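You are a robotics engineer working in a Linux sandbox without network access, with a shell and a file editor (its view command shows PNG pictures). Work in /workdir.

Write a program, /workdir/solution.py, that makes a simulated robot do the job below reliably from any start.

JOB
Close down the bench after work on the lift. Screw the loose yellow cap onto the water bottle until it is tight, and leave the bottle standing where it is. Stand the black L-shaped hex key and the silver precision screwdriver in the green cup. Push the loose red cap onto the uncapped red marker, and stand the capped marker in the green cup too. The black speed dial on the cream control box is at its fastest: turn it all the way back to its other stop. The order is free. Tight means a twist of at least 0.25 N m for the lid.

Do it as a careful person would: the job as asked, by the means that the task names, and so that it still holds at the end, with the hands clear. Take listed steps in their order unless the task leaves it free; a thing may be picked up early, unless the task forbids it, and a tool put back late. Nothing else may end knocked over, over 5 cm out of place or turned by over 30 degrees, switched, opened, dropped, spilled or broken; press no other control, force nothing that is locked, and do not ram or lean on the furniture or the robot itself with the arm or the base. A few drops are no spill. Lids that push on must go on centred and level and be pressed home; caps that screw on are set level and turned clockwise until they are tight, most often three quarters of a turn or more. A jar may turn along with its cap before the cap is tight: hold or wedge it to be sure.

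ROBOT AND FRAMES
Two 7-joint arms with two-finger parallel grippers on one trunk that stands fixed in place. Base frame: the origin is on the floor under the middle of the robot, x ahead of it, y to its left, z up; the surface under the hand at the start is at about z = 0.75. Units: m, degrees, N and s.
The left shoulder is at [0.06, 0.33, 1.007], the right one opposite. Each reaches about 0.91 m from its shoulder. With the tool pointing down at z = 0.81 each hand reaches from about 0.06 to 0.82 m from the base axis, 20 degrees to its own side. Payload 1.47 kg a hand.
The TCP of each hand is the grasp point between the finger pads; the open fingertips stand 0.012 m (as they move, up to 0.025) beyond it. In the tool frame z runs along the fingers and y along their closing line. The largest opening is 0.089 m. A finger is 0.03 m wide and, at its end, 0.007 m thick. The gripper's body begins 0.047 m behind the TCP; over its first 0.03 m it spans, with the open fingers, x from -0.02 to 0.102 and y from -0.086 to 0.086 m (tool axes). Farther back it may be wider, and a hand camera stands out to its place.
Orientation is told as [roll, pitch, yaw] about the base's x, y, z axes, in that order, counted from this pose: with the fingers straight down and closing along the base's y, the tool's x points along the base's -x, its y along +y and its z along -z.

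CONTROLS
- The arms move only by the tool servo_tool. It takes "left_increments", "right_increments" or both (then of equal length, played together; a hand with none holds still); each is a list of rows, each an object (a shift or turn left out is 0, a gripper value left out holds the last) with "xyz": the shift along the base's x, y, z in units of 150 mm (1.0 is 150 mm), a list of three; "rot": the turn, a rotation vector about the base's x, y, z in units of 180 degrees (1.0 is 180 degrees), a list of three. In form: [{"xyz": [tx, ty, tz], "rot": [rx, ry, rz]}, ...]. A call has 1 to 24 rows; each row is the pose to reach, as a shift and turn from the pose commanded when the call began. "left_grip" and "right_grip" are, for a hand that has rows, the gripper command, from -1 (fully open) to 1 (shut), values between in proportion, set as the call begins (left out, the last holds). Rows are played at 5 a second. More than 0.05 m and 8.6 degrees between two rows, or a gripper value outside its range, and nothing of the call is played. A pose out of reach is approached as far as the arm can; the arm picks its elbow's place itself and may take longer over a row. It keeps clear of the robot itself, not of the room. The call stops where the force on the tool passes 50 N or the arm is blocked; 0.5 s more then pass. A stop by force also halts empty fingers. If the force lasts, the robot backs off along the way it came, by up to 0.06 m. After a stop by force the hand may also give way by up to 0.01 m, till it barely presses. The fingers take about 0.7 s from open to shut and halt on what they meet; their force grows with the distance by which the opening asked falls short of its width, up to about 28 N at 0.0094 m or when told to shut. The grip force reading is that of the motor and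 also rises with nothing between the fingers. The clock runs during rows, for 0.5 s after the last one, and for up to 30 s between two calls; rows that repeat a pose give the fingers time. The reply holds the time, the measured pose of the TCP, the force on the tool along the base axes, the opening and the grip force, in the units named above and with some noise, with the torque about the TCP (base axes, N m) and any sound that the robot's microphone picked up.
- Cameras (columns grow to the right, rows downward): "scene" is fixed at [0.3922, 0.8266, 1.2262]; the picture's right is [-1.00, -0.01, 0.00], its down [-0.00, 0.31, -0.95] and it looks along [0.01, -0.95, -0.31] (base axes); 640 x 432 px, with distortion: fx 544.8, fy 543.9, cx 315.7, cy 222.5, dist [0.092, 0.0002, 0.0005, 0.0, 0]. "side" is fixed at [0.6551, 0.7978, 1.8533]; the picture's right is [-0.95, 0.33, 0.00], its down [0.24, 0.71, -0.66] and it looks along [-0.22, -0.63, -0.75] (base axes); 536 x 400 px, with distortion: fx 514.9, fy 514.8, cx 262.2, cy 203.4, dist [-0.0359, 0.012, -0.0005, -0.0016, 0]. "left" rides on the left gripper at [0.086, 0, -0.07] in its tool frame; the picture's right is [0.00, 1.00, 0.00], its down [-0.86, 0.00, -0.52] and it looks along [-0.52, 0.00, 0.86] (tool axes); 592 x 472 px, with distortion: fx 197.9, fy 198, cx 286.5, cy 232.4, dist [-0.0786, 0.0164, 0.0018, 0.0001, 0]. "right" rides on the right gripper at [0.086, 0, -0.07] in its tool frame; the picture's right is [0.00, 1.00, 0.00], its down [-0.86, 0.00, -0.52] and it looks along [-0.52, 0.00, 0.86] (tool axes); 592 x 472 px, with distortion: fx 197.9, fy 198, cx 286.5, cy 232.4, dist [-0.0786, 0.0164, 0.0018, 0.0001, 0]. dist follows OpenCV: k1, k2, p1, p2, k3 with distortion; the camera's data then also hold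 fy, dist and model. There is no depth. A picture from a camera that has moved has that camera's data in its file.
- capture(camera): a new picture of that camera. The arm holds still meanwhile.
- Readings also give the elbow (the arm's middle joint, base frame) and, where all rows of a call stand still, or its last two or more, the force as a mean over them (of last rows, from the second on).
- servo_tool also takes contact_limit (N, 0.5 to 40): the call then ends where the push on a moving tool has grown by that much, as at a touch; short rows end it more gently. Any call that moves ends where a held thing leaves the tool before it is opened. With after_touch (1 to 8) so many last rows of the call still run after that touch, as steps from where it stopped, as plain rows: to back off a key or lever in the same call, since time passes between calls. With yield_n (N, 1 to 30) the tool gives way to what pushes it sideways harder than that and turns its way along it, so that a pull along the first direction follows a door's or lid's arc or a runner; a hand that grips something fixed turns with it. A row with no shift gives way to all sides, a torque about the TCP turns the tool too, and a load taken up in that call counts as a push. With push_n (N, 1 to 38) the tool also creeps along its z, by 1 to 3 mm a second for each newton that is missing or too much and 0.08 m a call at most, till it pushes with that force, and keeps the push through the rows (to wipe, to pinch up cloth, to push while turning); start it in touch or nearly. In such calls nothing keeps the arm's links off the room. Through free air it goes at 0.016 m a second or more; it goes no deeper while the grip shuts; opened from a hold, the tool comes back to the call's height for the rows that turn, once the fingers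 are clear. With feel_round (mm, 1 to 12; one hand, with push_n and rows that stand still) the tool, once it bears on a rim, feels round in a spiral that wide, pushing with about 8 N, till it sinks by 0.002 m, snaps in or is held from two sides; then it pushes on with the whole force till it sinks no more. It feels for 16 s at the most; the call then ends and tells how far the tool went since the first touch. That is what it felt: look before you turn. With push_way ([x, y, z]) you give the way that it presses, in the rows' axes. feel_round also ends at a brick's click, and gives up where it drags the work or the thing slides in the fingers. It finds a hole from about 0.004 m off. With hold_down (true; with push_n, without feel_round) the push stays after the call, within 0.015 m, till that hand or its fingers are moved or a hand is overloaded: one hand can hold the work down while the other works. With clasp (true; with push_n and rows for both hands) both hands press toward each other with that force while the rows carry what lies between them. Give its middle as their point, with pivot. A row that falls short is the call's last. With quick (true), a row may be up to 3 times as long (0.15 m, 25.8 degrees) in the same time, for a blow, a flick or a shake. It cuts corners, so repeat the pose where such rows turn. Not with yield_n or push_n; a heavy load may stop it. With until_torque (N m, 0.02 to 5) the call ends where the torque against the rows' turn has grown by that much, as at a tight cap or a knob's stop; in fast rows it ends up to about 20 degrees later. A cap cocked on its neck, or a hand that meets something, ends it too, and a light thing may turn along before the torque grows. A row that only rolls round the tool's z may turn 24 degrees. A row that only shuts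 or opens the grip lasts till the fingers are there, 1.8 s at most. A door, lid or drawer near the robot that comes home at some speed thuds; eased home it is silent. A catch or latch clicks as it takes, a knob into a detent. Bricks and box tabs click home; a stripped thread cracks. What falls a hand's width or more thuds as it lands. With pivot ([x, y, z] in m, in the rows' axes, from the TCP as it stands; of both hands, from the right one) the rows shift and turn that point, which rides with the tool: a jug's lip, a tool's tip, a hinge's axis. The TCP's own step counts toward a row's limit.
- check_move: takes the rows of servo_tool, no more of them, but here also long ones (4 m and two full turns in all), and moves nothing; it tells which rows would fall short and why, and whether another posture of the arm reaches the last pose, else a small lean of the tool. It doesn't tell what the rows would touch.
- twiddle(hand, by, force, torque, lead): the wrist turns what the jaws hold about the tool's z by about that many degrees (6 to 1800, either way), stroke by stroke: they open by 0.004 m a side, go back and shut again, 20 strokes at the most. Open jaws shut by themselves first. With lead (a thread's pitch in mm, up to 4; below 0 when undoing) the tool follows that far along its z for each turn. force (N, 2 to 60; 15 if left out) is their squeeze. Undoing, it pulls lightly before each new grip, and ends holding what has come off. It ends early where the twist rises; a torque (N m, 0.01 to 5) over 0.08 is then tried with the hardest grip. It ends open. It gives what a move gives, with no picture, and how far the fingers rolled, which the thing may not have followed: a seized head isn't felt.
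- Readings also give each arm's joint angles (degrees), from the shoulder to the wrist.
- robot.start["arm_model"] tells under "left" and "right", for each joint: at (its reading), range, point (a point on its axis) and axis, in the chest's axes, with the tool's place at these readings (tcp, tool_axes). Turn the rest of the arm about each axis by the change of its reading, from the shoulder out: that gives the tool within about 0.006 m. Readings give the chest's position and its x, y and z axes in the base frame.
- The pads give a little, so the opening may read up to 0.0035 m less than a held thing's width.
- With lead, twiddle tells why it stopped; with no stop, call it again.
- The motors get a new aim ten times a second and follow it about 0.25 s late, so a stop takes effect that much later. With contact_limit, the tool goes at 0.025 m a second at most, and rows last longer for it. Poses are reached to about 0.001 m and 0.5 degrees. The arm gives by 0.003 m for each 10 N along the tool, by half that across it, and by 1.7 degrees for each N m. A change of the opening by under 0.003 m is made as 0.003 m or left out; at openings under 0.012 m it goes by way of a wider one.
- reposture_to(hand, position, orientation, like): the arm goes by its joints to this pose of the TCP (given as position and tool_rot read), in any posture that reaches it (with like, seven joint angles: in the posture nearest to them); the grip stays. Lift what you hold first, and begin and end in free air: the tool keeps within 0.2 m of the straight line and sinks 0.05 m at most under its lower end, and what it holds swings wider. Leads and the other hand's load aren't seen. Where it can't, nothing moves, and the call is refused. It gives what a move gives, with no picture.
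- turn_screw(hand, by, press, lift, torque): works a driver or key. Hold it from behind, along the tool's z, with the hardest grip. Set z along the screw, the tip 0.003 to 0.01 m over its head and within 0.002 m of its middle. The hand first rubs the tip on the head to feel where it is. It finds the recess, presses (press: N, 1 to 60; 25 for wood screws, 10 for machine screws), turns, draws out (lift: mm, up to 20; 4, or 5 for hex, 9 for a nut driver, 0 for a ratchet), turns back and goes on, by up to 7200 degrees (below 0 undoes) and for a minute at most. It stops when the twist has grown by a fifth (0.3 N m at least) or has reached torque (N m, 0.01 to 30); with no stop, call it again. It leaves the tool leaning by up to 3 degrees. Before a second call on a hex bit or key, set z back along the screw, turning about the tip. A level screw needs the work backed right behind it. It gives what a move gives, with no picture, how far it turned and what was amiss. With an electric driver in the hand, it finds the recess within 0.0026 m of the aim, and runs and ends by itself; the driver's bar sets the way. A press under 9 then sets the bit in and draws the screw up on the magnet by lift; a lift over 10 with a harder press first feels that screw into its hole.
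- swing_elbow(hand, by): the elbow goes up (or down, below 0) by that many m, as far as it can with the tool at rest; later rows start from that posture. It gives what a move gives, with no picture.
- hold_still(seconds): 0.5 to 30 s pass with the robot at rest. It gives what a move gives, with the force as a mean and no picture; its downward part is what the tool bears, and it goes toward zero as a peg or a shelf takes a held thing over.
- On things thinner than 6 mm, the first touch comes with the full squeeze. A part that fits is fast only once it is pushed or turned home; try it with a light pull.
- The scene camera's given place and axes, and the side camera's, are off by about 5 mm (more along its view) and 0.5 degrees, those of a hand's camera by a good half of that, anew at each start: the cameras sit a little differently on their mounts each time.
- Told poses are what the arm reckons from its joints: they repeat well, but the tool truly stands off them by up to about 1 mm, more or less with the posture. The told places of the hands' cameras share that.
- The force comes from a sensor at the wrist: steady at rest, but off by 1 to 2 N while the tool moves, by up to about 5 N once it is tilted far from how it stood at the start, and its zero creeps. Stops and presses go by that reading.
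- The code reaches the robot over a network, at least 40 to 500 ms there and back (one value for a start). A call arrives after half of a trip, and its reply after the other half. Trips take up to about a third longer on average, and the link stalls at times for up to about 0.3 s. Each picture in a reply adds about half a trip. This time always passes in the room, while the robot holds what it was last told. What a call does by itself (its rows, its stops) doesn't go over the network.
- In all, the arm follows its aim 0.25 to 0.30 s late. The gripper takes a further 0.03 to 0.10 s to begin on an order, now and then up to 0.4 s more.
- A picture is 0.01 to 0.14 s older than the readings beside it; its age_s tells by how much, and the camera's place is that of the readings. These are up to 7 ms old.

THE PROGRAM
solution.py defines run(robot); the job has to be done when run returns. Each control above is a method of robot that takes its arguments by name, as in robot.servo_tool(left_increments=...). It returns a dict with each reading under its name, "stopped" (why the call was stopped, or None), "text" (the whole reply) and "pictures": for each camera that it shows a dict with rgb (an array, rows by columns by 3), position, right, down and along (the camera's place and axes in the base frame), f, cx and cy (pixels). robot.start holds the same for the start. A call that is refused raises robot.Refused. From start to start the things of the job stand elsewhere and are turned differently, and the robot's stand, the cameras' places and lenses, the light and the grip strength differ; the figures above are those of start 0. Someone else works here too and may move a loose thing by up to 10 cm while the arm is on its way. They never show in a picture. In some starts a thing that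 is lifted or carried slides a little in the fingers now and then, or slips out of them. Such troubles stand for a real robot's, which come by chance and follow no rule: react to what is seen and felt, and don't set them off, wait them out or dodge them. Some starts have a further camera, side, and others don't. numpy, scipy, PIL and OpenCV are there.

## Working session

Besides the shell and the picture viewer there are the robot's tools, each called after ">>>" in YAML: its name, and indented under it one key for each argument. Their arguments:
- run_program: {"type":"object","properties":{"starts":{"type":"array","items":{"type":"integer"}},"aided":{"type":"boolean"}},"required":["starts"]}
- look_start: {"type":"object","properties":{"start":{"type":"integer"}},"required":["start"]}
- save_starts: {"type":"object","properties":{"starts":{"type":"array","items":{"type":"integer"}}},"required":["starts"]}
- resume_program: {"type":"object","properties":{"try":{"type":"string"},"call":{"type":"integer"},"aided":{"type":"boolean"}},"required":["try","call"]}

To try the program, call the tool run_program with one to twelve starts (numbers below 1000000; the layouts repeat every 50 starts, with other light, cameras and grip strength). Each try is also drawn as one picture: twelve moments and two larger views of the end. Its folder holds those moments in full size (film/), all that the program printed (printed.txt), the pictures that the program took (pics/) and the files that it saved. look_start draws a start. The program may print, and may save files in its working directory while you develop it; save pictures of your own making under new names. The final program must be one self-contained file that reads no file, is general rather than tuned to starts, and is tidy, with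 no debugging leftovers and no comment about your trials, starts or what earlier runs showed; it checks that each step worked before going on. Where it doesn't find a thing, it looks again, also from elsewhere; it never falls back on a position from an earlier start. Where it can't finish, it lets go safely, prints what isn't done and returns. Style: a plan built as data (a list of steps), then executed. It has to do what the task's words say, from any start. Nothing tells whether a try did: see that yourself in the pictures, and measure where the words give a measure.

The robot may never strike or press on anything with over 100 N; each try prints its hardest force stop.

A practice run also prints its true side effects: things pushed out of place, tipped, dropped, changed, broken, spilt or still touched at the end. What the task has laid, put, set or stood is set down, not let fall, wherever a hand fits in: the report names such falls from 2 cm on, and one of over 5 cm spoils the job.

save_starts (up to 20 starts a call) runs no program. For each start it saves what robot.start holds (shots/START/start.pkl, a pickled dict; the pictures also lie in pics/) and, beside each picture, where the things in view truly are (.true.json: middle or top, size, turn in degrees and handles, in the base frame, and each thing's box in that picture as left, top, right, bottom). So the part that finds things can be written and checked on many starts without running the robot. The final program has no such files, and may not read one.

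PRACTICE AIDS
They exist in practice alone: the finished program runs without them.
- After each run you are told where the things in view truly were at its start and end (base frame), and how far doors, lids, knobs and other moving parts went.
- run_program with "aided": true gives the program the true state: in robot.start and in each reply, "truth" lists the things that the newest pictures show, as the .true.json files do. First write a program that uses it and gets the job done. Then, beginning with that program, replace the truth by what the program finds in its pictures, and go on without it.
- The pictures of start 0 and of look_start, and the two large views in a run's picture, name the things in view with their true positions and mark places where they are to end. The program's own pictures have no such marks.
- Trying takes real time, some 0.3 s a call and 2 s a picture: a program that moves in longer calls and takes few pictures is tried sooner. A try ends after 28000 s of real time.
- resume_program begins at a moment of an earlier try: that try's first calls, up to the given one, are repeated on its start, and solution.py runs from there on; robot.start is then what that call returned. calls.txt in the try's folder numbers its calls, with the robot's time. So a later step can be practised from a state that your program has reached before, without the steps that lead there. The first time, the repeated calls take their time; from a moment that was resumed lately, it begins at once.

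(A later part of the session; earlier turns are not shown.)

```bash
cd /workdir && sed -n 481,960p solution.py
```

```text
    def unglared(self, cue):
        """A copy of this view in which streaks of glare amid the cue have that cue too."""
        view, layer = copy.copy(self), self.cues()[cue]
        streaks = ramp(self.rgb[..., 0], 244, 252) * cv2.morphologyEx(layer, cv2.MORPH_CLOSE, disc(15))
        view.maps = {**self.maps, cue: np.maximum(layer, streaks)}
        return view

    def back_with(self, top):
        """Notes where the bench top, a convex outline, is the background: grey things stand out only there."""
        picture, (rows, columns) = self.picture, self.seen.shape
        pixels = np.stack(np.meshgrid(np.arange(2.0, columns, 4), np.arange(2.0, rows, 4)), -1)
        lens = np.array([[picture["f"], 0, picture["cx"]], [0, picture.get("fy", picture["f"]), picture["cy"]], Z])
        rays = cv2.undistortPoints(pixels.reshape(-1, 1, 2), lens, np.array(picture.get("dist", np.zeros(5)), float))
        rays = np.pad(rays[:, 0], ((0, 0), (0, 1)), constant_values=1.0) @ self.camera[:3, :3].T
        spots = self.camera[:3, 3] + rays * ((TABLE - self.camera[2, 3]) / np.minimum(rays[:, 2:], -1e-6))
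        inside = np.maximum(inset(top, spots), -0.1).reshape(pixels.shape[:2])
        self.backed = (cv2.resize(inside, (columns, rows)) > 0.001).astype(np.uint8)

    def trusted(self, cue):
        if cue in GREY_CUES:
            return (self.seen & self.backed).astype(np.float32)
        return (self.seen | self.unique & (self.cues()[cue] > 0.6) if cue else self.seen).astype(np.float32)

    def at_points(self, cue, points):
        """The cue, or with None the colour, where a grid of points is seen, and how far it is trusted there."""
        pixels = self.project(points).astype(np.float32)
        trusted = cv2.remap(self.trusted(cue), pixels, None, cv2.INTER_LINEAR) * (self.depth(points) > 0.02)
        return cv2.remap(self.cues()[cue] if cue else self.rgb, pixels, None, cv2.INTER_LINEAR), trusted

    def wood_colour(self):
        """The hue of the bench top in this picture, or the one given if little of the bench is seen."""
        colours, seen = self.at_points(None, level_grid((0.33, 0.8, -0.45, 0.5), TABLE, 0.008))
        r, g, b = colours[seen > 0.9].T + 1
        woody = (r > g) & (g > b) & (r < 1.35 * g) & (b > 0.5 * g) & (r > 1.15 * b) & (g > 50) & (r < 252)
        if woody.sum() > 150:
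            return np.array([np.median(r[woody] / g[woody]), 1.0, np.median(b[woody] / g[woody])])
        return self.wood

    def cues(self):
        """For each colour cue, how surely each pixel has it."""
        if self.maps is None:
            self.wood = self.wood_colour()
            r, g, b = np.moveaxis(self.rgb / (self.wood / WOOD).astype(np.float32), 2, 0)
            maps = {"red": ramp((r - g - abs(g - b)) / (r + 15), 0.08, 0.45),
                    "yellow": ramp((b + 8) / (np.minimum(r, g) + 8), 0.72, 0.48) * ramp(r / (g + 1), 0.85, 1.0),
                    "green": ramp((g - np.maximum(r, b)) / (g + 12), 0.04, 0.24),
                    "blue": ramp((b - r) / (b + 25), 0.15, 0.35) * ramp(b / (g + 1), 1.0, 1.15)}
            maps["yellow"] *= ramp(g / (r + 1), 0.5, 0.62)
            plain = 1 - np.max(list(maps.values()), 0)
            glare = ramp(self.rgb[..., 0], 244, 252)
            grey = ramp((b + 6) / (r + 6), 0.79, 0.91) * plain
            woody = np.minimum(plain, 1 - grey * (1 - glare)) * self.seen * (g > 45) + 1e-4
            light = (g + 1) / (cv2.blur(woody * (g + 1), (41, 41)) / cv2.blur(woody, (41, 41)))
            dark = np.maximum(ramp(light, 0.86, 0.52), ramp(g, 45, 25)) * plain
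            maps["pale"] = grey * ramp(light, 0.45, 0.7) * (1 - glare * ramp(self.rgb[..., 2], 250, 238))
            maps["label"] = np.maximum(maps["pale"], maps["green"])
            maps["steel"] = np.maximum(grey * (1 - glare), dark)
            maps["clutter"] = np.max([maps["steel"], maps["pale"], 1 - plain], 0)
            self.maps = maps
        return self.maps


def level_grid(region, height, step):
    x, y = np.meshgrid(np.arange(region[0], region[1], step), np.arange(region[2], region[3], step))
    return np.stack([x, y, np.full_like(x, height)], -1)


def inset(outline, points):
    """How far the points lie, seen from above, inside a convex counterclockwise outline."""
    inward = unit(np.roll(outline, -1, 0) - outline)[:, ::-1] * (-1, 1)
    return (points[..., :2] @ inward.T - np.sum(outline * inward, 1)).min(-1)


def pieces_of(name, T):
    return [apply(T, part.outline) for part in SHAPES[name].parts]


# ---------------------------------------------------------------- finding things

class Patch:
    """The bit of a view round a thing, in which drawings of the thing are compared with the cues."""
    FINE = 4
    AMPLE = 30000       # so many pixels of a very near thing count as the whole of it

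    def __init__(self, view, shape, T, blur):
        self.view, self.shape, self.blur = view, shape, blur
        points = apply(T, np.concatenate([part.outline for part in shape.parts if part.cue]))
        pixels = view.project(points)
        self.step = int(np.sqrt(np.prod(np.minimum(np.ptp(pixels, axis=0), 400)) / 9000)) + 1
        margin = (3 * blur + 4) * self.step
        self.low = np.maximum(pixels.min(0) - margin, 0).astype(int)
        self.size = ((np.minimum(pixels.max(0) + margin, view.seen.shape[::-1]) - self.low) // self.step).astype(int)
        self.pixel = self.step * view.depth(points.mean(0)) / view.picture["f"]
        self.usable = self.size.min() > 6 and view.depth(points).min() > 0.015
        if self.usable:
            seen = np.array([self.cut(view.trusted(cue)) for cue in shape.cues])
            self.seen, drawn = seen * (1 - self.draw(T, shape.cues + ["clear"])[-1]), self.draw(T, shape.cues)
            reach = np.ones((2 * int(2 * blur + 2) + 1,) * 2, np.uint8)
            self.near = np.array([cv2.dilate((layer > 0).astype(np.uint8), reach) > 0 for layer in drawn])
            self.cues = self.smooth([self.cut(view.cues()[cue]) for cue in shape.cues])
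            outlines = [[view.project(apply(T, part.outline)) for part in shape.parts if part.cue == cue]
                        for cue in shape.cues]
            whole = [min(sum(map(area_of, parts)), area_of(np.concatenate(parts))) for parts in outlines]
            self.shares = np.minimum((drawn * seen).sum((1, 2)) * self.step ** 2 / np.clip(whole, 1.0, self.AMPLE), 1.0)
            self.share = self.shares.mean()
            self.usable = self.share > 0.12

    def cut(self, image):
        (u, v), (w, h) = self.low, self.size * self.step
        return cv2.resize(image[v:v + h, u:u + w], tuple(self.size), interpolation=cv2.INTER_AREA)

    def smooth(self, layers):
        return np.array([cv2.GaussianBlur(layer, (0, 0), self.blur) for layer in layers * self.seen]) * self.near

    def draw(self, T, cues):
        canvas = np.zeros(self.size[::-1] * self.FINE, np.uint8)
        parts = [part for part in self.shape.parts if part.cue in cues]
        eye = at(np.linalg.inv(T), self.view.camera[:3, 3])
        for part in sorted(parts, key=lambda part: -np.linalg.norm(part.outline.mean(0) - eye)):
            pixels = self.view.project(apply(T, part.outline))
            paint(canvas, (pixels - self.low + 0.5) * self.FINE / self.step - 0.5, cues.index(part.cue) + 1)
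        return np.array([cv2.resize((canvas == k + 1).astype(np.float32), tuple(self.size),
                                    interpolation=cv2.INTER_AREA) for k in range(len(cues))])

    def misfit(self, T):
        return (self.smooth(self.draw(T, self.shape.cues)) - self.cues)[self.near]

    def slack(self, T):
        """How the misfit changes with the likely errors of each cue's spread and strength."""
        drawn = self.draw(T, self.shape.cues)
        spread = np.hypot(*np.gradient(drawn, axis=(1, 2))) * (0.7 / self.step + 0.0007 / self.pixel)
        alone = np.eye(len(drawn))[:, :, None, None]
        return np.stack([self.smooth(change)[self.near] for change in (*(alone * spread), *(alone * 0.2 * drawn))], 1)

    def overlaps(self, T):
        """For each cue, what drawing and picture have in common over their union, a pixel's shift allowed."""
        drawn = self.smooth(self.draw(T, self.shape.cues))
        tried = np.array([np.roll(drawn, shift, (1, 2)) for shift in itertools.product((-1, 0, 1), repeat=2)])
        return (np.minimum(tried, self.cues).sum((2, 3)) / (np.maximum(tried, self.cues).sum((2, 3)) + 1e-6)).max(0)


def patches_of(shape, T, views, blur):
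    return [patch for patch in (Patch(view, shape, T, blur) for view in views) if patch.usable]


def best_views(shape, T, views, count=3):
    """Those of the views that show most of the thing, and from nearest."""
    def worth(patch):
        return patch.share ** 2 / np.linalg.norm(patch.view.camera[:3, 3] - at(T, shape.middle))
    return [patch.view for patch in sorted(patches_of(shape, T, views, 0.9), key=worth, reverse=True)[:count]]


def match_of(shape, T, views, blur=0.9):
    """How well the views show the cues of the thing at this pose: 1 is perfect; a hidden cue tells nothing."""
    shares, overlaps = np.full(len(shape.cues), 1e-6), np.zeros(len(shape.cues))
    for patch in patches_of(shape, T, views, blur):
        shares, overlaps = shares + patch.shares, overlaps + patch.shares * patch.overlaps(T)
    hidden = np.maximum(0.25 - shares, 0.0)
    return float(np.exp(np.log((overlaps + hidden * 0.6 * shape.least_match) / (shares + hidden) + 1e-3).mean()))


def is_there(shape, T, views, least):
    """Whether one of the views has the thing's place in plain sight, and its cues there."""
    return any(patch.shares.min() > 0.5 and patch.overlaps(T).min() > least
               for patch in patches_of(shape, T, views, 1.6))


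def refine(shape, T, views, shifts, spins=(), about=None, blurs=(3.0, 1.6, 0.8)):
    """Fits a pose to the views. The shifts and spins (round about) are the errors that it is likely to have.

    Besides, each view may see the thing shifted by the error of its own camera.
    """
    about = shape.middle if about is None else about
    centre, lever = at(T, about), np.linalg.norm(shape.outline - about, axis=1).max()
    twists = block_diag(np.reshape(shifts, (-1, 3)), np.reshape(spins, (-1, 3)))
    count, amounts, seeing = len(twists), np.zeros(len(twists) + 3 * len(views)), []
    for k, view in enumerate(views):
        sight = centre - view.camera[:3, 3]
        axes, distance = frame(centre, sight, view.camera[:3, 0])[:3, :3].T, np.linalg.norm(sight)
        pixel = distance / view.picture["f"]
        across, along = np.hypot(0.7 * pixel, 0.0005), np.hypot(2 * pixel * distance / lever, 0.002)
        effects = np.pad(twists, ((0, 3 * len(views)), (0, 0)))
        effects[count + 3 * k:count + 3 * k + 3, :3] = axes * [[across], [across], [along]]
        probes = block_diag(axes * [[1], [1], [distance / lever]], unit(np.reshape(spins, (-1, 3))) / lever)
        seeing.append((view, effects, probes))

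    def moved(twist):
        return pose(centre + twist[:3], Rotation.from_rotvec(twist[3:]).as_matrix()) @ pose(-centre) @ T

    def judge(tried):
        misfit = np.concatenate([patch.misfit(moved(tried @ effects)) for patch, effects in patches]) / NOISE
        excused = slack.T @ misfit
        return misfit, misfit @ misfit - excused @ excuse @ excused + tried @ tried

    for blur in blurs:
        patches, slopes, slacks, in_pixels = [], [], [], []
        for view, effects, probes in seeing:
            twist = amounts @ effects
            patch = Patch(view, shape, moved(twist), blur)
            if patch.usable:
                patches.append((patch, effects))
                in_pixels.append(effects @ np.linalg.pinv(patch.pixel * probes))
                changes = [patch.misfit(moved(twist + half)) - patch.misfit(moved(twist - half))
                           for half in 0.5 * patch.pixel * probes]
                slopes.append((in_pixels[-1] @ changes).T / NOISE)
                slacks.append(patch.slack(moved(twist)) / NOISE)
        if not patches:
            break
        slack = block_diag(*slacks)
        J = np.hstack([np.vstack(slopes), slack])
        excuse, solver = (np.linalg.inv(M.T @ M + np.eye(M.shape[1])) for M in (slack, J))
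        (misfit, cost), stride = judge(amounts), 2 * blur
        for _ in range(7):
            step = -(solver @ (J.T @ misfit + np.pad(amounts, (0, slack.shape[1]))))[:len(amounts)]
            pixels = np.abs(step @ np.hstack(in_pixels)).max() + 1e-9
            tried = amounts + step * min(1.0, stride / pixels)
            new_misfit, new_cost = judge(tried)
            if new_cost < cost:
                amounts, misfit, cost = tried, new_misfit, new_cost
            else:
                stride = min(stride, pixels) / 3
            if min(stride, pixels) < 0.05 * blur:
                break
    return moved(amounts[:count] @ twists)


def guesses(shape, rest, views, region, top, count):
    """Likely poses in the region, from plans of the cues that are searched with plans of the thing.

    They lie on the bench top within reach; steel keeps away from its ends, where dark things look like steel.
    """
    step = 0.0025
    centred = shifted(rest, -at(rest, shape.middle) * (1, 1, 0))
    half = int(np.linalg.norm(apply(centred, shape.outline)[:, :2], axis=1).max() / step) + 5
    poses = turn(Z, np.arange(0, 360, 7.5 if shape.has_heading(rest) else 360)) @ centred
    scores = 1.0
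    for cue in shape.cues:
        outlines = [part.outline for part in shape.parts if part.cue == cue]
        grid = level_grid(region, apply(rest, np.concatenate(outlines))[:, 2].mean(), step)
        values, trusted = np.swapaxes([view.at_points(cue, grid) for view in views], 0, 1)
        plan = cv2.GaussianBlur((values * trusted).sum(0) / np.maximum(trusted.sum(0), 0.7), (0, 0), 0.8)
        layers = []
        for T in poses:
            inside = np.zeros((2 * half + 1,) * 2, np.uint8)
            for outline in outlines:
                paint(inside, apply(T, outline)[:, :2] / step + half, 1)
            around = cv2.dilate(inside, np.ones((9, 9), np.uint8)) - cv2.dilate(inside, np.ones((3, 3), np.uint8))
            kernel = inside / inside.sum() - (1.8 if cue == "steel" else 1.0) * around / around.sum()
            layers.append(cv2.filter2D(plan, -1, kernel.astype(np.float32), borderType=cv2.BORDER_CONSTANT))
        scores = scores * np.maximum(layers, 0.0)
    room = np.minimum(*(inset(top, grid + side * 0.025 * ("steel" in shape.cues) * Y) for side in (-1, 1)))
    best, found = scores.max(0) * (room > -0.005) * (np.hypot(*grid.T[:2]).T < WITHIN_REACH), []
    while len(found) < count and best.max() > 0.03 ** len(shape.cues):
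        row, column = np.unravel_index(best.argmax(), best.shape)
        found.append(shifted(poses[scores[:, row, column].argmax()], grid[row, column] * (1, 1, 0)))
        cv2.circle(best, (int(column), int(row)), 12, 0.0, -1)
    return found


def settle_on_bench(shape, T, views, known=False):
    """The resting pose near T that fits the views best, and its match. A known thing may have its telltale hidden."""
    views = best_views(shape, T, views)
    T = refine(shape, T, views, (0.02 * X, 0.02 * Y), [0.3 * Z] * shape.has_heading(T))
    match = match_of(shape, T, views)
    if shape.telltale and (not known or any(patch.share > 0.3 for patch in patches_of(shape.telltale, T, views, 0.9))):
        match = np.sqrt(match * match_of(shape.telltale, T, views))
    return T, match


def end_for_end(shape, T):
    bulk = np.average(shape.spheres[:, :3], 0, shape.spheres[:, 3] + 0.001)
    return turned(T, at(T, bulk), T[:3, 0] if abs(T[2, 2]) > 0.9 else Z, 180.0)


def banding(shape, T, views):
    """How well, up to 1, the views show the thing's dark bands within a centimetre of where this pose has them."""
    along, fits = np.arange(-0.004, 0.136, 0.001), [0.0]
    dark = sum(((along > low) & (along < high) for low, high in shape.bands), 0.0 * along)
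    for view in best_views(shape, T, views) if shape.bands else []:
        aside = unit(np.cross(T[:3, 2], T[:3, 3] - view.camera[:3, 3]))
        strip = T[:3, 3] + along[:, None] * T[:3, 2] + np.linspace(-0.004, 0.004, 7)[:, None, None] * aside
        colours, seen = view.at_points(None, strip)
        shade, wanted = (ndimage.gaussian_filter1d(line, 1.0) - ndimage.gaussian_filter1d(line, 10.0)
                         for line in (-np.log(colours.mean((0, 2)) + 10), dark))
        shade = unit(shade * (seen.min(0) > 0.5))
        fits.append(max(shade @ unit(np.roll(wanted, shift)) for shift in range(-10, 11)))
    return max(fits)


def search(name, views, top, earlier, region=BENCH, last=None):
    """The pose at which the thing rests on the bench top, or None. Its last pose and an upright one are favoured.

    What the earlier views show as well was there when the thing was not, and only resembles it. With no last pose,
    the thing has to be in sight in more than one view.
    """
    shape = SHAPES[name]
    fits = [] if last is None else [(*settle_on_bench(shape, last, views, known=True), 0.06)]
    for rest in shape.rests if not fits or fits[0][1] < 0.7 else []:
        starts = guesses(shape, rest, views, region, top, 8)
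        starts.sort(key=lambda T: -match_of(shape, T, best_views(shape, T, views), 1.5))
        fits += [(*settle_on_bench(shape, T, views), 0.0) for T in starts[:4 - len(shape.rests)]]
    fits = [fit for fit in fits if fit[2] or not is_there(shape, fit[0], earlier, 0.45 * fit[1])]
    if last is None:
        fits = [fit for fit in fits if sum(patch.shares.min() for patch in patches_of(shape, fit[0], views, 0.9)) > 1.4]
    T, match, _ = max(fits, key=lambda fit: fit[1] + fit[2] - 0.1 * shape.has_heading(fit[0]), default=(None, 0.0, 0.0))
    if match > 0.3 and shape.round and shape.has_heading(T):
        other, other_match = settle_on_bench(shape, end_for_end(shape, T), views)
        by_bands = banding(shape, other, views) - banding(shape, T, views)
        if other_match + 0.5 * by_bands > match + 0.03 * (last is not None):
            T, match = other, other_match
    return T if match >= max(shape.least_match, shape.least_first_match * (last is None)) else None


def hollowness(view, T, height, radius):
    """How much darker the middle of a round thing's end is than its rim."""
    rings = heading(np.arange(0.0, 360.0, 10.0)) * radius * np.array([0.2, 0.45, 0.78, 0.84, 0.9])[:, None, None]
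    light = sample(view.rgb[..., 0], view.project(apply(T, rings + height * Z)))
    return 1 - np.median(light[:2]) / (np.median(light[2:].max(0)) + 1)


def seen_aside(view, T, stretch, radius, aside):
    """How far toward aside the view shows a red stretch of a round thing from its axis; None if it is not plain."""
    across, shifts = np.arange(-0.018, 0.018, 0.0002), np.arange(-0.005, 0.005, 0.00005)
    grid = apply(T, np.linspace(*stretch, 8)[:, None] * Z)[:, None] + across[:, None] * aside
    slope = ndimage.gaussian_filter1d(view.at_points("red", grid)[0].mean(0), 4.0, order=1)
    rise, fall = np.interp(shifts - radius, across, slope), -np.interp(shifts + radius, across, slope)
    best = (rise + fall).argmax()
    return shifts[best] if min(rise[best], fall[best]) > 0.02 else None


def cup_evidence(view, cup):
    """For each pixel, how much speaks for something thin and dark, something pale, and something red in the cup."""
    cues, wall = view.cues(), SHAPES["cup"].outline
    mouth, floor, middle = (view.cover([apply(cup, wall[(wall[:, 2] > 0) == at_rim] * (scale, scale, 1))])
                            for at_rim, scale in ((True, 0.94), (False, 1.12), (False, 0.68)))
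    crease, outside = floor - middle, view.backed & 1 - view.cover([apply(cup, wall * (1.1, 1.1, 1))])
    if not (mouth.any() and floor.any()):
        return np.zeros((3,) + mouth.shape)
    r, g, b = np.moveaxis(np.log(cv2.GaussianBlur(view.rgb.astype(np.float32), (0, 0), 0.9) + 6), 2, 0)
    pale = ramp(r - np.median(r[mouth > 0]), 0.2, 0.6) * (1 - 0.7 * cues["green"])
    glare = cv2.dilate((pale > 0.5).astype(np.uint8), disc(3))
    darker, greyer = (cv2.morphologyEx(layer, cv2.MORPH_BLACKHAT, disc(11))
                      for layer in (np.where(glare, np.median(g[floor > 0]), g), g - (r + b) / 2))
    dark = 2 * np.maximum(ramp(darker, 0.07, 0.2) * (1 - glare), ramp(greyer, 0.1, 0.25)) - 1
    busy = ramp(cv2.blur(cv2.morphologyEx(g, cv2.MORPH_GRADIENT, disc(3)), (5, 5)), 0.12, 0.3)
    pale = 2 * np.where(mouth, np.maximum(pale, busy * (0.5 - 0.25 * crease)), cues["clutter"]) - (1 - 0.8 * floor)
    not_red = 1 - cv2.dilate(cues["red"], np.ones((5, 5)))
    return view.seen * np.array([np.minimum(dark, 1 - 0.8 * crease) * mouth * not_red,
                                 pale * (mouth | outside) * not_red, 2 * cues["red"] - 1])


def explained(shape, poses, view, evidence):
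    """For each pose of a thing in the cup, the sum of the evidence under its drawing, and the sum of its size."""
    parts = sorted((part for part in shape.parts if part.cue != "clear"),
                   key=lambda part: at(poses[0], part.outline.mean(0))[2])
    outlines = [view.project(apply(poses, part.outline[::3])) for part in parts]
    corners = np.concatenate(outlines, 1).reshape(-1, 2)
    (u, v), (right, bottom) = np.clip([corners.min(0), corners.max(0) + 2], 0, view.seen.shape[::-1]).astype(int)
    layers, sums = evidence[:, v:bottom, u:right], []
    for pieces in zip(*outlines):
        canvas = np.zeros(layers.shape[1:], np.uint8)
        for part, piece in zip(parts, pieces):
            paint(canvas, piece - (u, v), 1 + (part.cue == "red"))
        under = np.concatenate([layers[0][canvas == 1], layers[1][canvas == 2]])
        sums.append((under.sum(), abs(under).sum()))
    return np.array(sums).T


def find_bench_top(views):
    """The convex outline of the bare wood in front of the robot; the things on it can part it into pieces."""
    grid = level_grid((0.1, 1.2, -1.0, 1.0), TABLE, 0.005)
    clutter, trusted = np.swapaxes([view.at_points("clutter", grid) for view in views], 0, 1)
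    wood = (np.sum(np.where(clutter < 0.3, 1, -2) * (trusted > 0.9), 0) > 0).astype(np.uint8)
    labels, count = ndimage.label(cv2.morphologyEx(wood, cv2.MORPH_OPEN, np.ones((7, 7), np.uint8)))
    sizes = np.bincount(labels[abs(grid[..., 1]) < 0.5], minlength=count + 1)[1:]
    large = np.isin(labels, 1 + np.flatnonzero(sizes > 0.04 * sizes.max()))
    hull = cv2.convexHull(grid[large][:, :2].astype(np.float32))
    return cv2.approxPolyDP(hull, 0.004, True)[:, 0].astype(float)


def find_clutter(views):
    """Points that fill whatever else stands on the bench: the places through which no view sees bare wood."""
    grid = level_grid(BENCH, TABLE, 0.006)
    tops = np.full(grid.shape[:2], -1.0, np.float32)
    for height in np.arange(0.004, 0.22, 0.008):
        clutter, trusted = np.swapaxes([view.at_points("clutter", grid + height * Z) for view in views], 0, 1)
        solid = ((trusted > 0.9).sum(0) >= 3) & (np.where(trusted > 0.9, clutter, 1.0).min(0) > 0.45)
        tops[cv2.morphologyEx(solid.astype(np.uint8), cv2.MORPH_OPEN, np.ones((2, 2), np.uint8)) > 0] = height
    tops = cv2.dilate(tops, np.ones((3, 3), np.uint8))
    return np.concatenate([grid[tops >= height] + height * Z for height in np.arange(0.0035, 0.22, 0.008)])


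def fence_of(top):
    """Points over the left and right ends of the bare bench top, beyond which anything may stand."""
    feet = np.concatenate([np.linspace(a, b, 2 + int(np.linalg.norm(b - a) / 0.012))
                           for a, b in zip(top, np.roll(top, -1, 0)) if abs(b - a)[0] > 0.5 * abs(b - a)[1]])
    feet = np.pad(feet[(abs(feet[:, 1]) > 0.5) & (feet[:, 0] < BENCH[1])], ((0, 0), (0, 1)))
    return np.concatenate([feet + (TABLE + height) * Z for height in np.arange(0.0, 0.25, 0.012)])


def dial_angle(box, view):
    """Where the dial's white pointer stands, in degrees from the middle of its swing."""
    along, across = np.meshgrid(np.linspace(0.004, 0.011, 8), (-0.0027, -0.0005, 0.0005, 0.0027))
    strip = np.stack([along, across, np.full_like(along, DIAL_TOP)], -1).reshape(-1, 3)
    angles = np.arange(-50.0, 50.5, 1.0)
    nudges = np.pad(list(itertools.product(np.arange(-0.0012, 0.0013, 0.0003), repeat=2)), ((0, 0), (0, 1)))
    points = apply(box @ pose(nudges)[:, None] @ turn(Z, angles), strip)
    light = sample(view.rgb.mean(2) * view.seen, view.project(points)).reshape(points.shape[:2] + along.shape)
    contrast = (light[:, :, 1:3].mean(2) - light[:, :, ::3].max(2)).mean(-1)
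    contrast = (contrast * np.exp(-np.sum(nudges ** 2, 1) / 0.003 ** 2)[:, None]).max(0)
    return angles[contrast.argmax()] if contrast.max() > 12 else None


# ---------------------------------------------------------------- the robot's controls

def rows_of(shifts, spins):
    return [{"xyz": (shift / 0.15).tolist(), "rot": (spin / np.pi).tolist()} for shift, spin in zip(shifts, spins)]


class Rig:
    """The robot's controls and readings, in terms of poses."""

    def __init__(self, robot):
        self.robot, self.state, self.heard = robot, dict(robot.start), ""
        self.arms = {hand: Arm(robot.start, hand) for hand in HANDS}

    def call(self, name, **arguments):
        try:
            reply = getattr(self.robot, name)(**arguments)
        except self.robot.Refused as refusal:
            raise Trouble(f"{name} was refused: {refusal}") from None
        self.state.update(reply)
        self.heard += str(reply.get("heard", ""))
        return reply

    def pose(self, hand):
        return reading_to_pose(self.state[hand + "_position"], self.state[hand + "_tool_rot"])

    def joints(self, hand):
        return np.radians(self.state[hand + "_joint angles"])

    def opening(self, hand):
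        return self.state[hand + "_opening"]

    def force(self, hand):
        return np.array(self.state[hand + "_ft_force"])

    def moment(self, hand):
        return np.array(self.state[hand + "_moment"])

    def picture(self, hand):
        return self.call("capture", camera=hand)["pictures"][hand]

    def play(self, hand, path, opening=None, **options):
        """Plays the poses as rows, and tells why if it was stopped on the way."""
        if opening is not None:
            options[hand + "_grip"] = float(np.clip(1 - 2 * opening / FULL_OPEN, -1, 1))
        base = self.pose(hand)
        for first in range(0, len(path), 24):
            poses = path[first:first + 24]
            options[hand + "_increments"] = rows_of(*difference(base, poses))
            reply = self.call("servo_tool", **options)
            stopped = reply["stopped"] or next((note for note in reply if "leant on something" in note), "")
            if stopped:
                return stopped
            base = poses[-1]
        return ""

    def gets_through(self, hand, path):
        """Whether the robot itself finds that the arm can follow the path."""
        shifts, spins = difference(self.pose(hand), path)
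        for k in range(1, len(path)):
            spins[k] += 2 * np.pi * unit(spins[k]) * np.round((spins[k - 1] - spins[k]) @ unit(spins[k]) / (2 * np.pi))
        picks = np.linspace(len(path) - 1, 0, min(len(path), 24)).astype(int)[::-1]
        reply = self.call("check_move", **{hand + "_increments": rows_of(shifts[picks], spins[picks])})
        return hand + " hand would fall short" not in reply

    def reposture(self, hand, T, posture):
        """Swings the arm into the posture; False if the robot finds no way there."""
```

```bash
cd /workdir && sed -n 961,1440p solution.py
```

```text
        position, orientation = pose_to_reading(T)
        try:
            return not self.call("reposture_to", hand=hand, position=position, orientation=orientation,
                                 like=np.degrees(posture).tolist())["stopped"]
        except Trouble:
            return False

    def spheres(self, hand):
        """Spheres that fill the arm and its hand."""
        return np.concatenate([moved_spheres(self.pose(hand), gripper_spheres(self.opening(hand))),
                               self.arms[hand].link_spheres(self.joints(hand)[None])[0]])


# ---------------------------------------------------------------- keeping clear

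ALOFT = 1.15            # from this height of the TCP on, an arm may swing freely over all that is on the bench


def skin(spheres, count=120):
    """Points all over the spheres; one without a radius is a point."""
    height = np.linspace(-1, 1, count)[:, None]
    ball = heading(137.508 * np.arange(count)) * np.sqrt(1 - height ** 2) + height * Z
    thick = spheres[spheres[:, 3] > 0]
    skins = thick[:, None, :3] + thick[:, None, 3:] * ball
    return np.concatenate([spheres[spheres[:, 3] == 0, :3], skins.reshape(-1, 3)])


def least_gap(first, second):
    """The least gap between two sets of spheres, for each pair of stacked sets."""
    distance = np.linalg.norm(first[..., :, None, :3] - second[..., None, :, :3], axis=-1)
    return (distance - first[..., :, None, 3] - second[..., None, :, 3]).min((-1, -2))


class Space:
    """What one arm has to keep clear of, with its fingers at some opening and maybe a load between them."""

    def __init__(self, arm, obstacles, opening, load=None):
        self.arm, self.tree = arm, cKDTree(obstacles, balanced_tree=False)
        self.hand = gripper_spheres(opening)
        self.body = self.hand[self.hand[:, 3] > 0.01]
        self.all = self.hand if load is None else np.concatenate([self.hand, load])

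    def gaps(self, spheres):
        distance = self.tree.query(spheres[..., :3], distance_upper_bound=0.12)[0]
        return np.minimum(distance - spheres[..., 3], 0.04).min(-1)

    def hand_gaps(self, poses):
        """The gap round the hand and its load; fingers and load may reach down to the bench."""
        body = moved_spheres(poses, self.body)
        over_bench = body[..., 2] - body[..., 3] - TABLE
        from_base = np.linalg.norm(body[..., :2] - self.arm.shoulder[:2], axis=-1) - body[..., 3] - 0.09
        return np.minimum(self.gaps(moved_spheres(poses, self.all)), np.minimum(over_bench, from_base).min(-1))

    def link_gaps(self, postures):
        links = self.arm.link_spheres(postures)
        return np.minimum(self.gaps(links), (links[..., 2] - links[..., 3]).min(-1) - TABLE)

    def lowest(self, poses):
        spheres = moved_spheres(poses, self.all)
        return (spheres[..., 2] - spheres[..., 3]).min(-1)

    def merits(self, poses, need=0.004):
        """How roomy and comfortable each pose is for the arm; minus infinity where it can't be used."""
        merits, gaps = np.full(len(poses), -np.inf), self.hand_gaps(poses)
        free = np.flatnonzero(gaps > need)
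        if len(free):
            postures, comfort = self.arm.solve(poses[free])
            usable = (comfort > 0) & (self.link_gaps(postures) > 0.015)
            merits[free[usable]] = (120 * np.minimum(gaps[free], 0.014) + 3 * np.minimum(comfort, 0.35))[usable]
        return merits

    def is_free(self, path, need):
        fine = [between(A, B, 0.012, 4.0) for A, B in zip(path, path[1:])]
        return self.hand_gaps(np.concatenate([path, *fine])).min() >= need

    def passage(self, posture, *paths):
        """The arm's postures along the paths, or None if it would not get through or its links would touch."""
        postures = self.arm.follow(posture, np.concatenate(paths))
        need = min(0.01, self.link_gaps(posture[None])[0] - 0.003)
        return postures if postures is not None and self.link_gaps(postures).min() > need else None

    def joint_path(self, start, end):
        """Rows that take the arm evenly by its joints from one posture to another."""
        poses = self.arm.forward(np.linspace(start, end, 300))[0]
        shift, spin = difference(poses[:-1], poses[1:])
        length = np.cumsum(np.maximum(np.linalg.norm(shift, axis=1) / 0.04, np.linalg.norm(spin, axis=1) / 0.125))
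        marks = np.linspace(0, length[-1], 2 + int(length[-1]))[1:]
        return poses[1 + np.minimum(np.searchsorted(length, marks), len(length) - 1)]

    def route(self, start, posture, goal, onward, most_drift):
        """Rows up, across and down to the goal, from where the arm can go onward; None if there are none.

        The servo lets the elbow drift round on the way; it may end that far (radians) from its top.
        """
        def raised(T, level, pull):
            rise = max(0.0, level - self.lowest(T))
            return shifted(T, rise * Z + min(pull, rise) * unit((self.arm.shoulder - T[:3, 3]) * (1, 1, 0)))

        ends = self.hand_gaps(np.array([start, goal]))
        needs, floor = np.minimum(ends - 0.002, 0.004), min(self.lowest(start), self.lowest(goal)) - 0.01
        across = 0.02 if len(self.all) == len(self.hand) else 0.03
        for level, pull in [(0.0, 0.0), *itertools.product((0.82, 0.9, 1.0, 1.06, 1.14), (0.0, 0.1))]:
            up, over = raised(start, level, pull), raised(goal, level, pull)
            rise, fall = between(start, up), between(over, goal)
            if not (self.is_free(np.array([start, up]), needs[0]) and self.is_free(np.array([over, goal]), needs[1])):
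                continue
            risen, (wanted, comfort) = self.arm.follow(posture, rise), self.arm.solve(over[None])
            if risen is None or comfort[0] < -0.1:
                continue
            short = np.linalg.norm(difference(up, over)[0]) < 0.04
            need = min(across, self.hand_gaps(np.array([up, over])).min() - 0.002) if short else across
            for middle in (between(up, over), self.joint_path(risen[-1], wanted[0])):
                if self.lowest(middle).min() < floor or not self.is_free(np.array([up, *middle]), max(need, 0.002)):
                    continue
                path = np.array([*rise, up, *middle, over, *fall, goal])
                postures = self.passage(posture, path, onward)
                arrived = None if postures is None else postures[len(path) - 1]
                if arrived is not None and self.arm.comfort(arrived) > -0.03 and abs(arrived[2]) < most_drift:
                    return path
        return None

    def way_aloft(self, T, posture):
        """Rows from T to where the arm may swing freely, and its posture there; None if there are none."""
        need, inward = min(self.hand_gaps(T) - 0.002, 0.004), (self.arm.shoulder - T[:3, 3]) * (1, 1, 0)
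        height = ALOFT + max(0.0, np.linalg.norm(self.all[len(self.hand):, :3], axis=1).max(initial=0.0) - 0.11)
        upright = Rotation.align_vectors([-Z], [T[:3, 2]])[0].as_rotvec()
        for first, pull, part in itertools.product((0.08, 0.2, 0.02), (0.0, 0.5, 1.0), (0.0, 0.5, 1.0)):
            low = shifted(T, first * Z)
            place = low[:3, 3] + pull * (inward - 0.4 * unit(inward)) + max(0.0, height - low[2, 3]) * Z
            high = pose(place, Rotation.from_rotvec(part * upright).as_matrix() @ T[:3, :3])
            path = np.array([T, *between(T, low), *between(low, high)])
            if self.is_free(path, need) and self.is_free(between(low, high)[-2:], 0.035):
                postures = self.passage(posture, path)
                if postures is not None:
                    return path, postures[-1]
        return None

    def detour(self, start, posture, goal, onward):
        """Rows aloft, a posture to swing into there, and rows from it down to the goal; None if there are none."""
        wanted, comfort = self.arm.solve(goal[None])
        if comfort[0] > -0.03 and self.passage(wanted[0], goal[None], onward) is not None:
            down = self.way_aloft(goal, wanted[0])
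            up = down and self.way_aloft(start, posture)
            if up:
                return up[0], down[1], down[0][::-1]
        return None


def best_first(merits, count):
    order = np.argsort(-merits)[:count]
    return order[np.isfinite(merits[order])]


def straddle(point, camera_side, lean, roll, opening, gap):
    """Tool poses with the fingers astride a level bar through the point, their lowest corner at the height gap.

    The bar runs toward camera_side; the fingers lean along it and roll round it.
    """
    camera_side, lean, roll = np.broadcast_arrays(camera_side, lean, roll)
    upright = turn(Z, camera_side) @ turn(X, roll)
    T = upright @ tool((0, 0, 0), 0.0, lean)
    anchor = np.stack([-0.015 * np.clip(lean / 15, -1, 1), 0 * lean, 0 * lean + fingertip(opening)], -1)
    T = shifted(T, point - (T[..., :3, :3] @ anchor[..., None])[..., 0])
    lowest = apply(T, finger_corners(opening))[..., 2].min(-1)
    return shifted(T, upright[..., :3, 2] * ((gap - lowest) / upright[..., 2, 2])[..., None])


# ---------------------------------------------------------------- what is where, and getting about

PARKED = {hand: tool((0.3, 0.52 * SIDE[hand], 1.08), 70.0 * SIDE[hand]) for hand in HANDS}
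LOOKOUTS = [((0.42, 0.3, 1.05), 80.0), ((0.55, 0.16, 1.05), 10.0), ((0.36, 0.12, 1.05), 120.0),
            ((0.56, 0.4, 1.05), 30.0), ((0.33, 0.42, 1.05), -40.0), ((0.42, 0.1, 1.05), -30.0)]
HOVER = 0.07
TALL = ("bottle", "closed bottle", "cup")
WIDTHS = {"lid": 2 * LID_RADIUS, "cap": 2 * PEN_RADIUS, "marker": 2 * PEN_RADIUS, "capped marker": 2 * PEN_RADIUS,
          "key": 2 * KEY_RADIUS, "screwdriver": 0.015}


def near(T, name, reach=0.14):
    x, y, _ = at(T, SHAPES[name].middle)
    return x - reach, x + reach, y - reach, y + reach


def apart(name, A, B):
    """How far the thing's outline lies apart between two of its poses."""
    return np.linalg.norm(apply(A, SHAPES[name].outline) - apply(B, SHAPES[name].outline), axis=1).max()


class Bench:
    """Keeps track of the things, looks at them and moves the hands among them."""

    def __init__(self, robot):
        self.rig, self.random = Rig(robot), np.random.default_rng(0)
        self.loose = ["cup", "box", "bottle", "marker", "lid", "cap", "screwdriver", "key"]
        self.things, self.in_cup, self.held, self.fallen, self.lost = {}, {}, {}, {}, []
        self.top, self.clutter, self.earlier, self.wood = None, np.zeros((0, 3)), [], dict.fromkeys(HANDS, WOOD)
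        self.first_pictures = {hand: [robot.start["pictures"][hand]] for hand in HANDS}
        self.mounts = {hand: np.linalg.inv(self.rig.pose(hand)) @ told_camera(self.first_pictures[hand][0])
                       for hand in HANDS}
        self.first_stances = [self.stance(hand, self.first_pictures[hand][0]) for hand in HANDS]

    def carrier(self, name):
        return next((hand for hand, (load, _) in self.held.items() if load == name), None)

    def carried(self, hand):
        return self.rig.pose(hand) @ self.held[hand][1]

    def poses(self):
        """Where each thing is whose place is known."""
        in_cup = {name: self.things["cup"] @ T for name, T in self.in_cup.items() if "cup" in self.things}
        return {**self.things, **in_cup, **{name: self.carried(hand) for hand, (name, _) in self.held.items()}}

    def missing(self):
        return [name for name in self.loose if name not in self.poses() and name not in self.in_cup]

    def join(self, first, second, whole):
        """Notes that two things have become one."""
        self.loose = [name for name in self.loose if name not in (first, second)] + [whole]
        self.things.pop(second, None)
        if first in self.things:
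            self.things[whole] = self.things.pop(first)

    # ---- looking

    def stance(self, hand, picture):
        """A picture with the pose of its hand, and the pieces of that hand and of the other arm."""
        own, other = ([apply(self.rig.pose(h), piece) for piece in gripper_outlines(self.rig.opening(h))]
                      for h in (hand, OTHER[hand]))
        spheres = self.rig.spheres(OTHER[hand])
        other += [skin(sphere[None] * (1, 1, 1, 1.15), 40) for sphere in spheres[spheres[:, 3] > 0.02]]
        return hand, picture, self.rig.pose(hand), own, other

    def view(self, hand, picture, T, own, other):
        view = View(picture, T @ self.mounts[hand], self.wood[hand], other).hiding(before=own)
        view.cues()
        self.wood[hand] = view.wood
        if self.top is not None:
            view.back_with(self.top)
        return view

    def look(self, hand):
        return self.view(*self.stance(hand, self.rig.picture(hand)))

    def without_others(self, views, name=None, *beside):
        """The views without the robot and the known things, as far as they can hide or resemble the one named."""
        poses, cues, cleared = self.poses(), SHAPES[name].cues if name else (), []
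        parts = [(part.cue, apply(T, part.outline)) for other, T in poses.items()
                 if other != name and other not in beside for part in SHAPES[other].parts]
        for view in views:
            far = view.depth(apply(poses[name], SHAPES[name].outline)).mean() if name in poses else np.inf
            alike, before, behind = [], [], []
            for cue, piece in parts + [("", piece) for piece in view.other_arm]:
                (alike if cue in cues else behind if view.depth(piece).min() > far else before).append(piece)
            cleared.append(view.hiding(alike, before, behind))
        return cleared

    def refit(self, name, views, *beside):
        """Finds a thing again at or near its last place; forgets it if it is not there."""
        views, last = self.without_others(views, name, *beside), self.things.pop(name)
        T = search(name, views, self.top, self.earlier, near(last, name), last)
        if T is not None:
            self.things[name] = T
        return T

    def notice_changes(self, views, *but):
        """Follows any thing that the views show to have left its place."""
        for name, last in list(self.things.items()):
            shape = SHAPES[name]
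            clear = [] if name in but else self.without_others(views, name)
            if (any(patch.shares.min() > 0.5 for patch in patches_of(shape, last, clear, 0.9))
                    and match_of(shape, last, clear, 1.6) < (0.72 if name == "cup" else 0.6 * shape.least_match)):
                T = search(name, clear, self.top, self.earlier, near(last, name), last)
                self.things[name] = last if T is None else T

    def lookout_stances(self, lookout):
        (x, y, z), camera_side = lookout
        stances = []
        for hand in HANDS:
            goal = tool((x, y * SIDE[hand], z), camera_side * SIDE[hand])
            if hand not in self.held and self.go(hand, goal[None], FULL_OPEN) is not None:
                stances.append(self.stance(hand, self.rig.picture(hand)))
        return stances

    def first_views(self):
        """Looks over the bench, and learns from that how the cameras sit and where the bench ends."""
        stances = self.first_stances + self.lookout_stances(LOOKOUTS[0]) + self.lookout_stances(LOOKOUTS[1])
        for hand in HANDS:
            pictures = [picture for h, picture, *_ in stances if h == hand]
            self.mounts[hand] = find_mount(pictures, self.mounts[hand], self.rig.opening(hand))
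        views = [self.view(*stance) for stance in stances]
        self.top = find_bench_top(self.without_others(views))
        for view in views:
            view.back_with(self.top)
        return views

    def survey(self, lookalike=()):
        """Looks from one place after another until every loose thing is found, but not in the look-alike pieces."""
        first = self.top is None
        views, lookouts = (self.first_views(), LOOKOUTS[2:]) if first else ([], LOOKOUTS)
        for lookout in [None] * first + lookouts:
            if lookout:
                views += [self.view(*stance) for stance in self.lookout_stances(lookout)]
                self.notice_changes(views[-2:])
            for name in self.missing() if views else []:
                clear = [view.hiding(alike=lookalike) for view in self.without_others(views, name)]
                T = search(name, clear, self.top, self.earlier)
                if T is not None:
                    self.things[name] = T
                if T is not None and not self.earlier:
                    own = cKDTree(apply(T, SHAPES[name].spheres[:, :3]))
                    self.clutter = self.clutter[own.query(self.clutter)[0] > 0.025]
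            if not self.missing():
                break
        self.lost = self.missing()
        if first:
            views = self.without_others(views)
            self.clutter = np.concatenate([find_clutter(views), fence_of(self.top)])
            known = [piece for name, T in self.things.items() for piece in pieces_of(name, T)]
            self.earlier = [view.hiding(alike=known) for view in views[:6]] if not self.missing() else []

    def look_elsewhere(self, name):
        """Takes a thing that can't be got at for a look-alike, if it is then found in another place."""
        last, self.earlier = self.locate(name), []
        del self.things[name]
        self.survey(pieces_of(name, last))
        self.things.setdefault(name, last)

    def locate(self, name):
        if name not in self.things:
            self.survey()
        if name not in self.things:
            raise Trouble(f"the {name} is not to be seen")
        return self.things[name]

    def watch(self, hand, point, leans, distances, merit_of=None):
        """A view of the point from this hand, or None; merit_of tells how good each direction of sight is."""
        sides, lean, distance = self.random.uniform(*np.transpose([(-180, 180), leans, distances]), (400, 3)).T
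        poses = tool(point, sides, lean) @ pose(-distance[:, None] * Z)
        eyes = at(poses, self.mounts[hand][:3, 3])
        sights = unit(point - eyes)
        merits = self.space(hand).merits(poses, 0.03) - 8 * distance + (merit_of(sights) if merit_of else 0.0)
        tall = [self.rig.spheres(OTHER[hand])] + [moved_spheres(T, SHAPES[name].spheres[::20])
                                                  for name, T in self.things.items() if name in TALL]
        rays = np.pad(np.linspace(eyes, point, 8, axis=1)[:, :5], ((0, 0), (0, 0), (0, 1)))
        merits -= 4 * (least_gap(rays, np.concatenate(tall)) < 0.02)
        behind = point + sights * (TABLE - point[2]) / np.minimum(sights[:, 2:], -0.01)
        merits -= 3 * (inset(self.top, behind) < min(0.08, point[2] - TABLE))
        return None if self.go(hand, poses[best_first(merits, 6)], 0.06) is None else self.look(hand)

    def refit_load(self, hand, views, *beside):
        """Finds how the load really sits: it can have slid between the pads, or turned on them."""
        name, grip = self.held[hand]
        shape, plain = (SHAPES["lid in hand"], 0.65) if name == "lid" else (SHAPES[name], 0.8)
        T, views = self.rig.pose(hand), self.without_others(views, name, *beside)
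        pinch = pose((0, 0, fingertip(WIDTHS[name]) - 0.008))
        x, y, z = T[:3, :3].T

        def fit(slid):
            fitted = refine(shape, T @ slid, views, (0.002 * x, 0.0008 * y, 0.002 * z),
                            (0.008 * x, 0.05 * y, 0.008 * z), (np.linalg.inv(slid) @ pinch)[:3, 3])
            return match_of(shape, fitted, views), np.linalg.inv(T) @ fitted

        def in_each_view(slid, blur=0.9):
            return np.mean([match_of(shape, T @ slid, [view], blur) for view in views])

        match, slid = fit(grip)
        if match < plain:
            slides = [pinch @ pose((dx, 0, dz)) @ turn(Y, angle) @ np.linalg.inv(pinch) @ grip
                      for dx, dz in ((0, 0), (-0.008, 0), (0.008, 0), (0, 0.008), (0, -0.008))
                      for angle in (0, -8, 8, -17, 17, -28, 28, -40, 40)]
            slides += [grip @ pose(-back * Z) for back in (0.015, 0.022, 0.029, 0.036) if name == "marker"]
            other_match, other = fit(max(slides, key=lambda slide: in_each_view(slide, 2.0)))
            if other_match > match + 0.1 and in_each_view(other) > in_each_view(slid) + 0.05:
                match, slid = other_match, other
        if match > 0.7 * shape.least_match:
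            self.held[hand] = name, slid
        return match

    # ---- moving

    def space(self, hand, leave_out=(), opening=None, loaded=True, doubt=0.012):
        """What this hand has to keep clear of, but for the things or the other hand that are left out.

        What sticks out of the cup is thickened by doubt, as its lean is known only roughly.
        """
        name, grip = self.held.get(hand, (None, None))
        base = np.r_[self.rig.arms[OTHER[hand]].shoulder, 0.0] + [(0, 0, 0, 0.155), (0, 0, -0.17, 0.1)]
        filled = {thing: moved_spheres(T, SHAPES[thing].spheres) for thing, T in self.poses().items()
                  if thing not in leave_out and thing != name}
        for thing in set(filled) & set(self.in_cup):
            filled[thing][:, 3] += doubt * ramp(filled[thing][:, 2] - TABLE, CUP_HEIGHT, CUP_HEIGHT + 0.05)
        spheres = [*filled.values(), base] + ([] if OTHER[hand] in leave_out else [self.rig.spheres(OTHER[hand])])
        load = None
        if name and loaded:
            load = moved_spheres(grip, SHAPES[name].spheres[::1 + len(SHAPES[name].spheres) // 60])
        return Space(self.rig.arms[hand], np.concatenate([skin(np.concatenate(spheres)), self.clutter]),
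                     self.rig.opening(hand) if opening is None else opening, load)

    def check_loads(self):
        for hand, (name, _) in list(self.held.items()):
            if self.rig.opening(hand) < 0.45 * WIDTHS[name]:
                self.fallen[name] = at(self.carried(hand), SHAPES[name].middle)
                del self.held[hand]
                self.rig.call("hold_still", seconds=3.0)        # it has to lie still before it is looked for
                raise Trouble(f"the {name} slipped from the fingers")

    def play(self, hand, path, opening=None, **options):
        """Moves a hand, and makes sure afterwards that neither hand has lost its load."""
        stopped = self.rig.play(hand, path, opening, **options)
        self.check_loads()
        return stopped

    def line(self, hand, goal, opening=None, step=0.04, **options):
        path = between(self.rig.pose(hand), goal, step)
        return self.play(hand, np.concatenate([path, path[-1:]]), opening, **options)

    def shift(self, hand, by, **options):
        return self.line(hand, shifted(self.rig.pose(hand), by), **options)

    def fingers(self, hand, opening):
        self.play(hand, self.rig.pose(hand)[None], opening)

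    def release(self, hand, by=0.012):
        self.held.pop(hand, None)
        self.fingers(hand, self.rig.opening(hand) + by)

    def press(self, hand, way, force, rows=1, **options):
        self.play(hand, np.array([self.rig.pose(hand)] * rows), push_n=force, push_way=list(way), **options)

    def travel(self, hand, space, goal, onward, opening, most_drift):
        """Goes to the goal by rows, or with no most_drift by way of a swing aloft; False if there is no way."""
        start, posture = self.rig.pose(hand), self.rig.joints(hand)
        if most_drift:
            path = space.route(start, posture, goal, onward, most_drift)
            if path is None or not self.rig.gets_through(hand, np.concatenate([path, onward])):
                return False
            stopped = self.play(hand, path, opening)
        else:
            legs = space.detour(start, posture, goal, onward)
            if legs is None or not self.rig.gets_through(hand, legs[0]):
                return False
            stopped = self.play(hand, legs[0], opening)
            swung = not stopped and self.rig.reposture(hand, legs[2][0], legs[1])
            self.check_loads()
            if not stopped and not (swung and self.rig.gets_through(hand, np.concatenate([legs[2], onward]))):
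                return False
            stopped = stopped or self.play(hand, legs[2])
        shift, spin = difference(self.rig.pose(hand), goal)
        if stopped or np.linalg.norm(shift) > 0.008 or np.linalg.norm(spin) > 0.07:
            raise Trouble(f"the {hand} hand did not get through: {stopped or 'it fell short'}")
        return True

    def can_follow(self, hand, space, path):
        return space.passage(self.rig.joints(hand), path) is not None and self.rig.gets_through(hand, path)

    def get_clear(self, hand):
        """Moves a hand that is hemmed in to a freer place nearby; False if it is free as it is, or finds no way."""
        space, start = self.space(hand), self.rig.pose(hand)
        aloft = space.way_aloft(start, self.rig.joints(hand))
        if aloft and self.rig.gets_through(hand, aloft[0]):
            return False
        sizes = self.random.random((800, 1))
        shifts = self.random.uniform((-0.2, -0.2, 0.02), (0.2, 0.2, 0.2), (800, 3)) * sizes
        spins = Rotation.from_rotvec(self.random.normal(0.0, 0.4, (800, 3)) * sizes).as_matrix()
        goals = pose(start[:3, 3] + shifts, spins @ start[:3, :3])
        merits = space.merits(goals) + 10 * shifts[:, 2] - 5 * shifts @ unit(start[:3, 3] - space.arm.shoulder)
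        for goal in goals[best_first(merits, 300)]:
            path = between(start, goal, 0.02)
            if (space.is_free(np.array([start, goal]), min(0.004, space.hand_gaps(start) - 0.002))
                    and self.can_follow(hand, space, path)):
                return not self.play(hand, path, contact_limit=6.0)
        return False

    def go(self, hand, goals, opening=None, onward=lambda k: np.zeros((0, 4, 4))):
        """Takes the hand to the first of the goals to which there is a way; gives its number, or None."""
        manners = [(np.pi,), (None,)] if hand in self.held else [(1.0, None), (np.pi,)]
        for _ in range(4 if len(goals) else 0):
            space = self.space(hand, opening=opening)
            for drifts, k in itertools.product(manners, range(len(goals))):
                if any(self.travel(hand, space, goals[k], onward(k), opening, drift) for drift in drifts):
```

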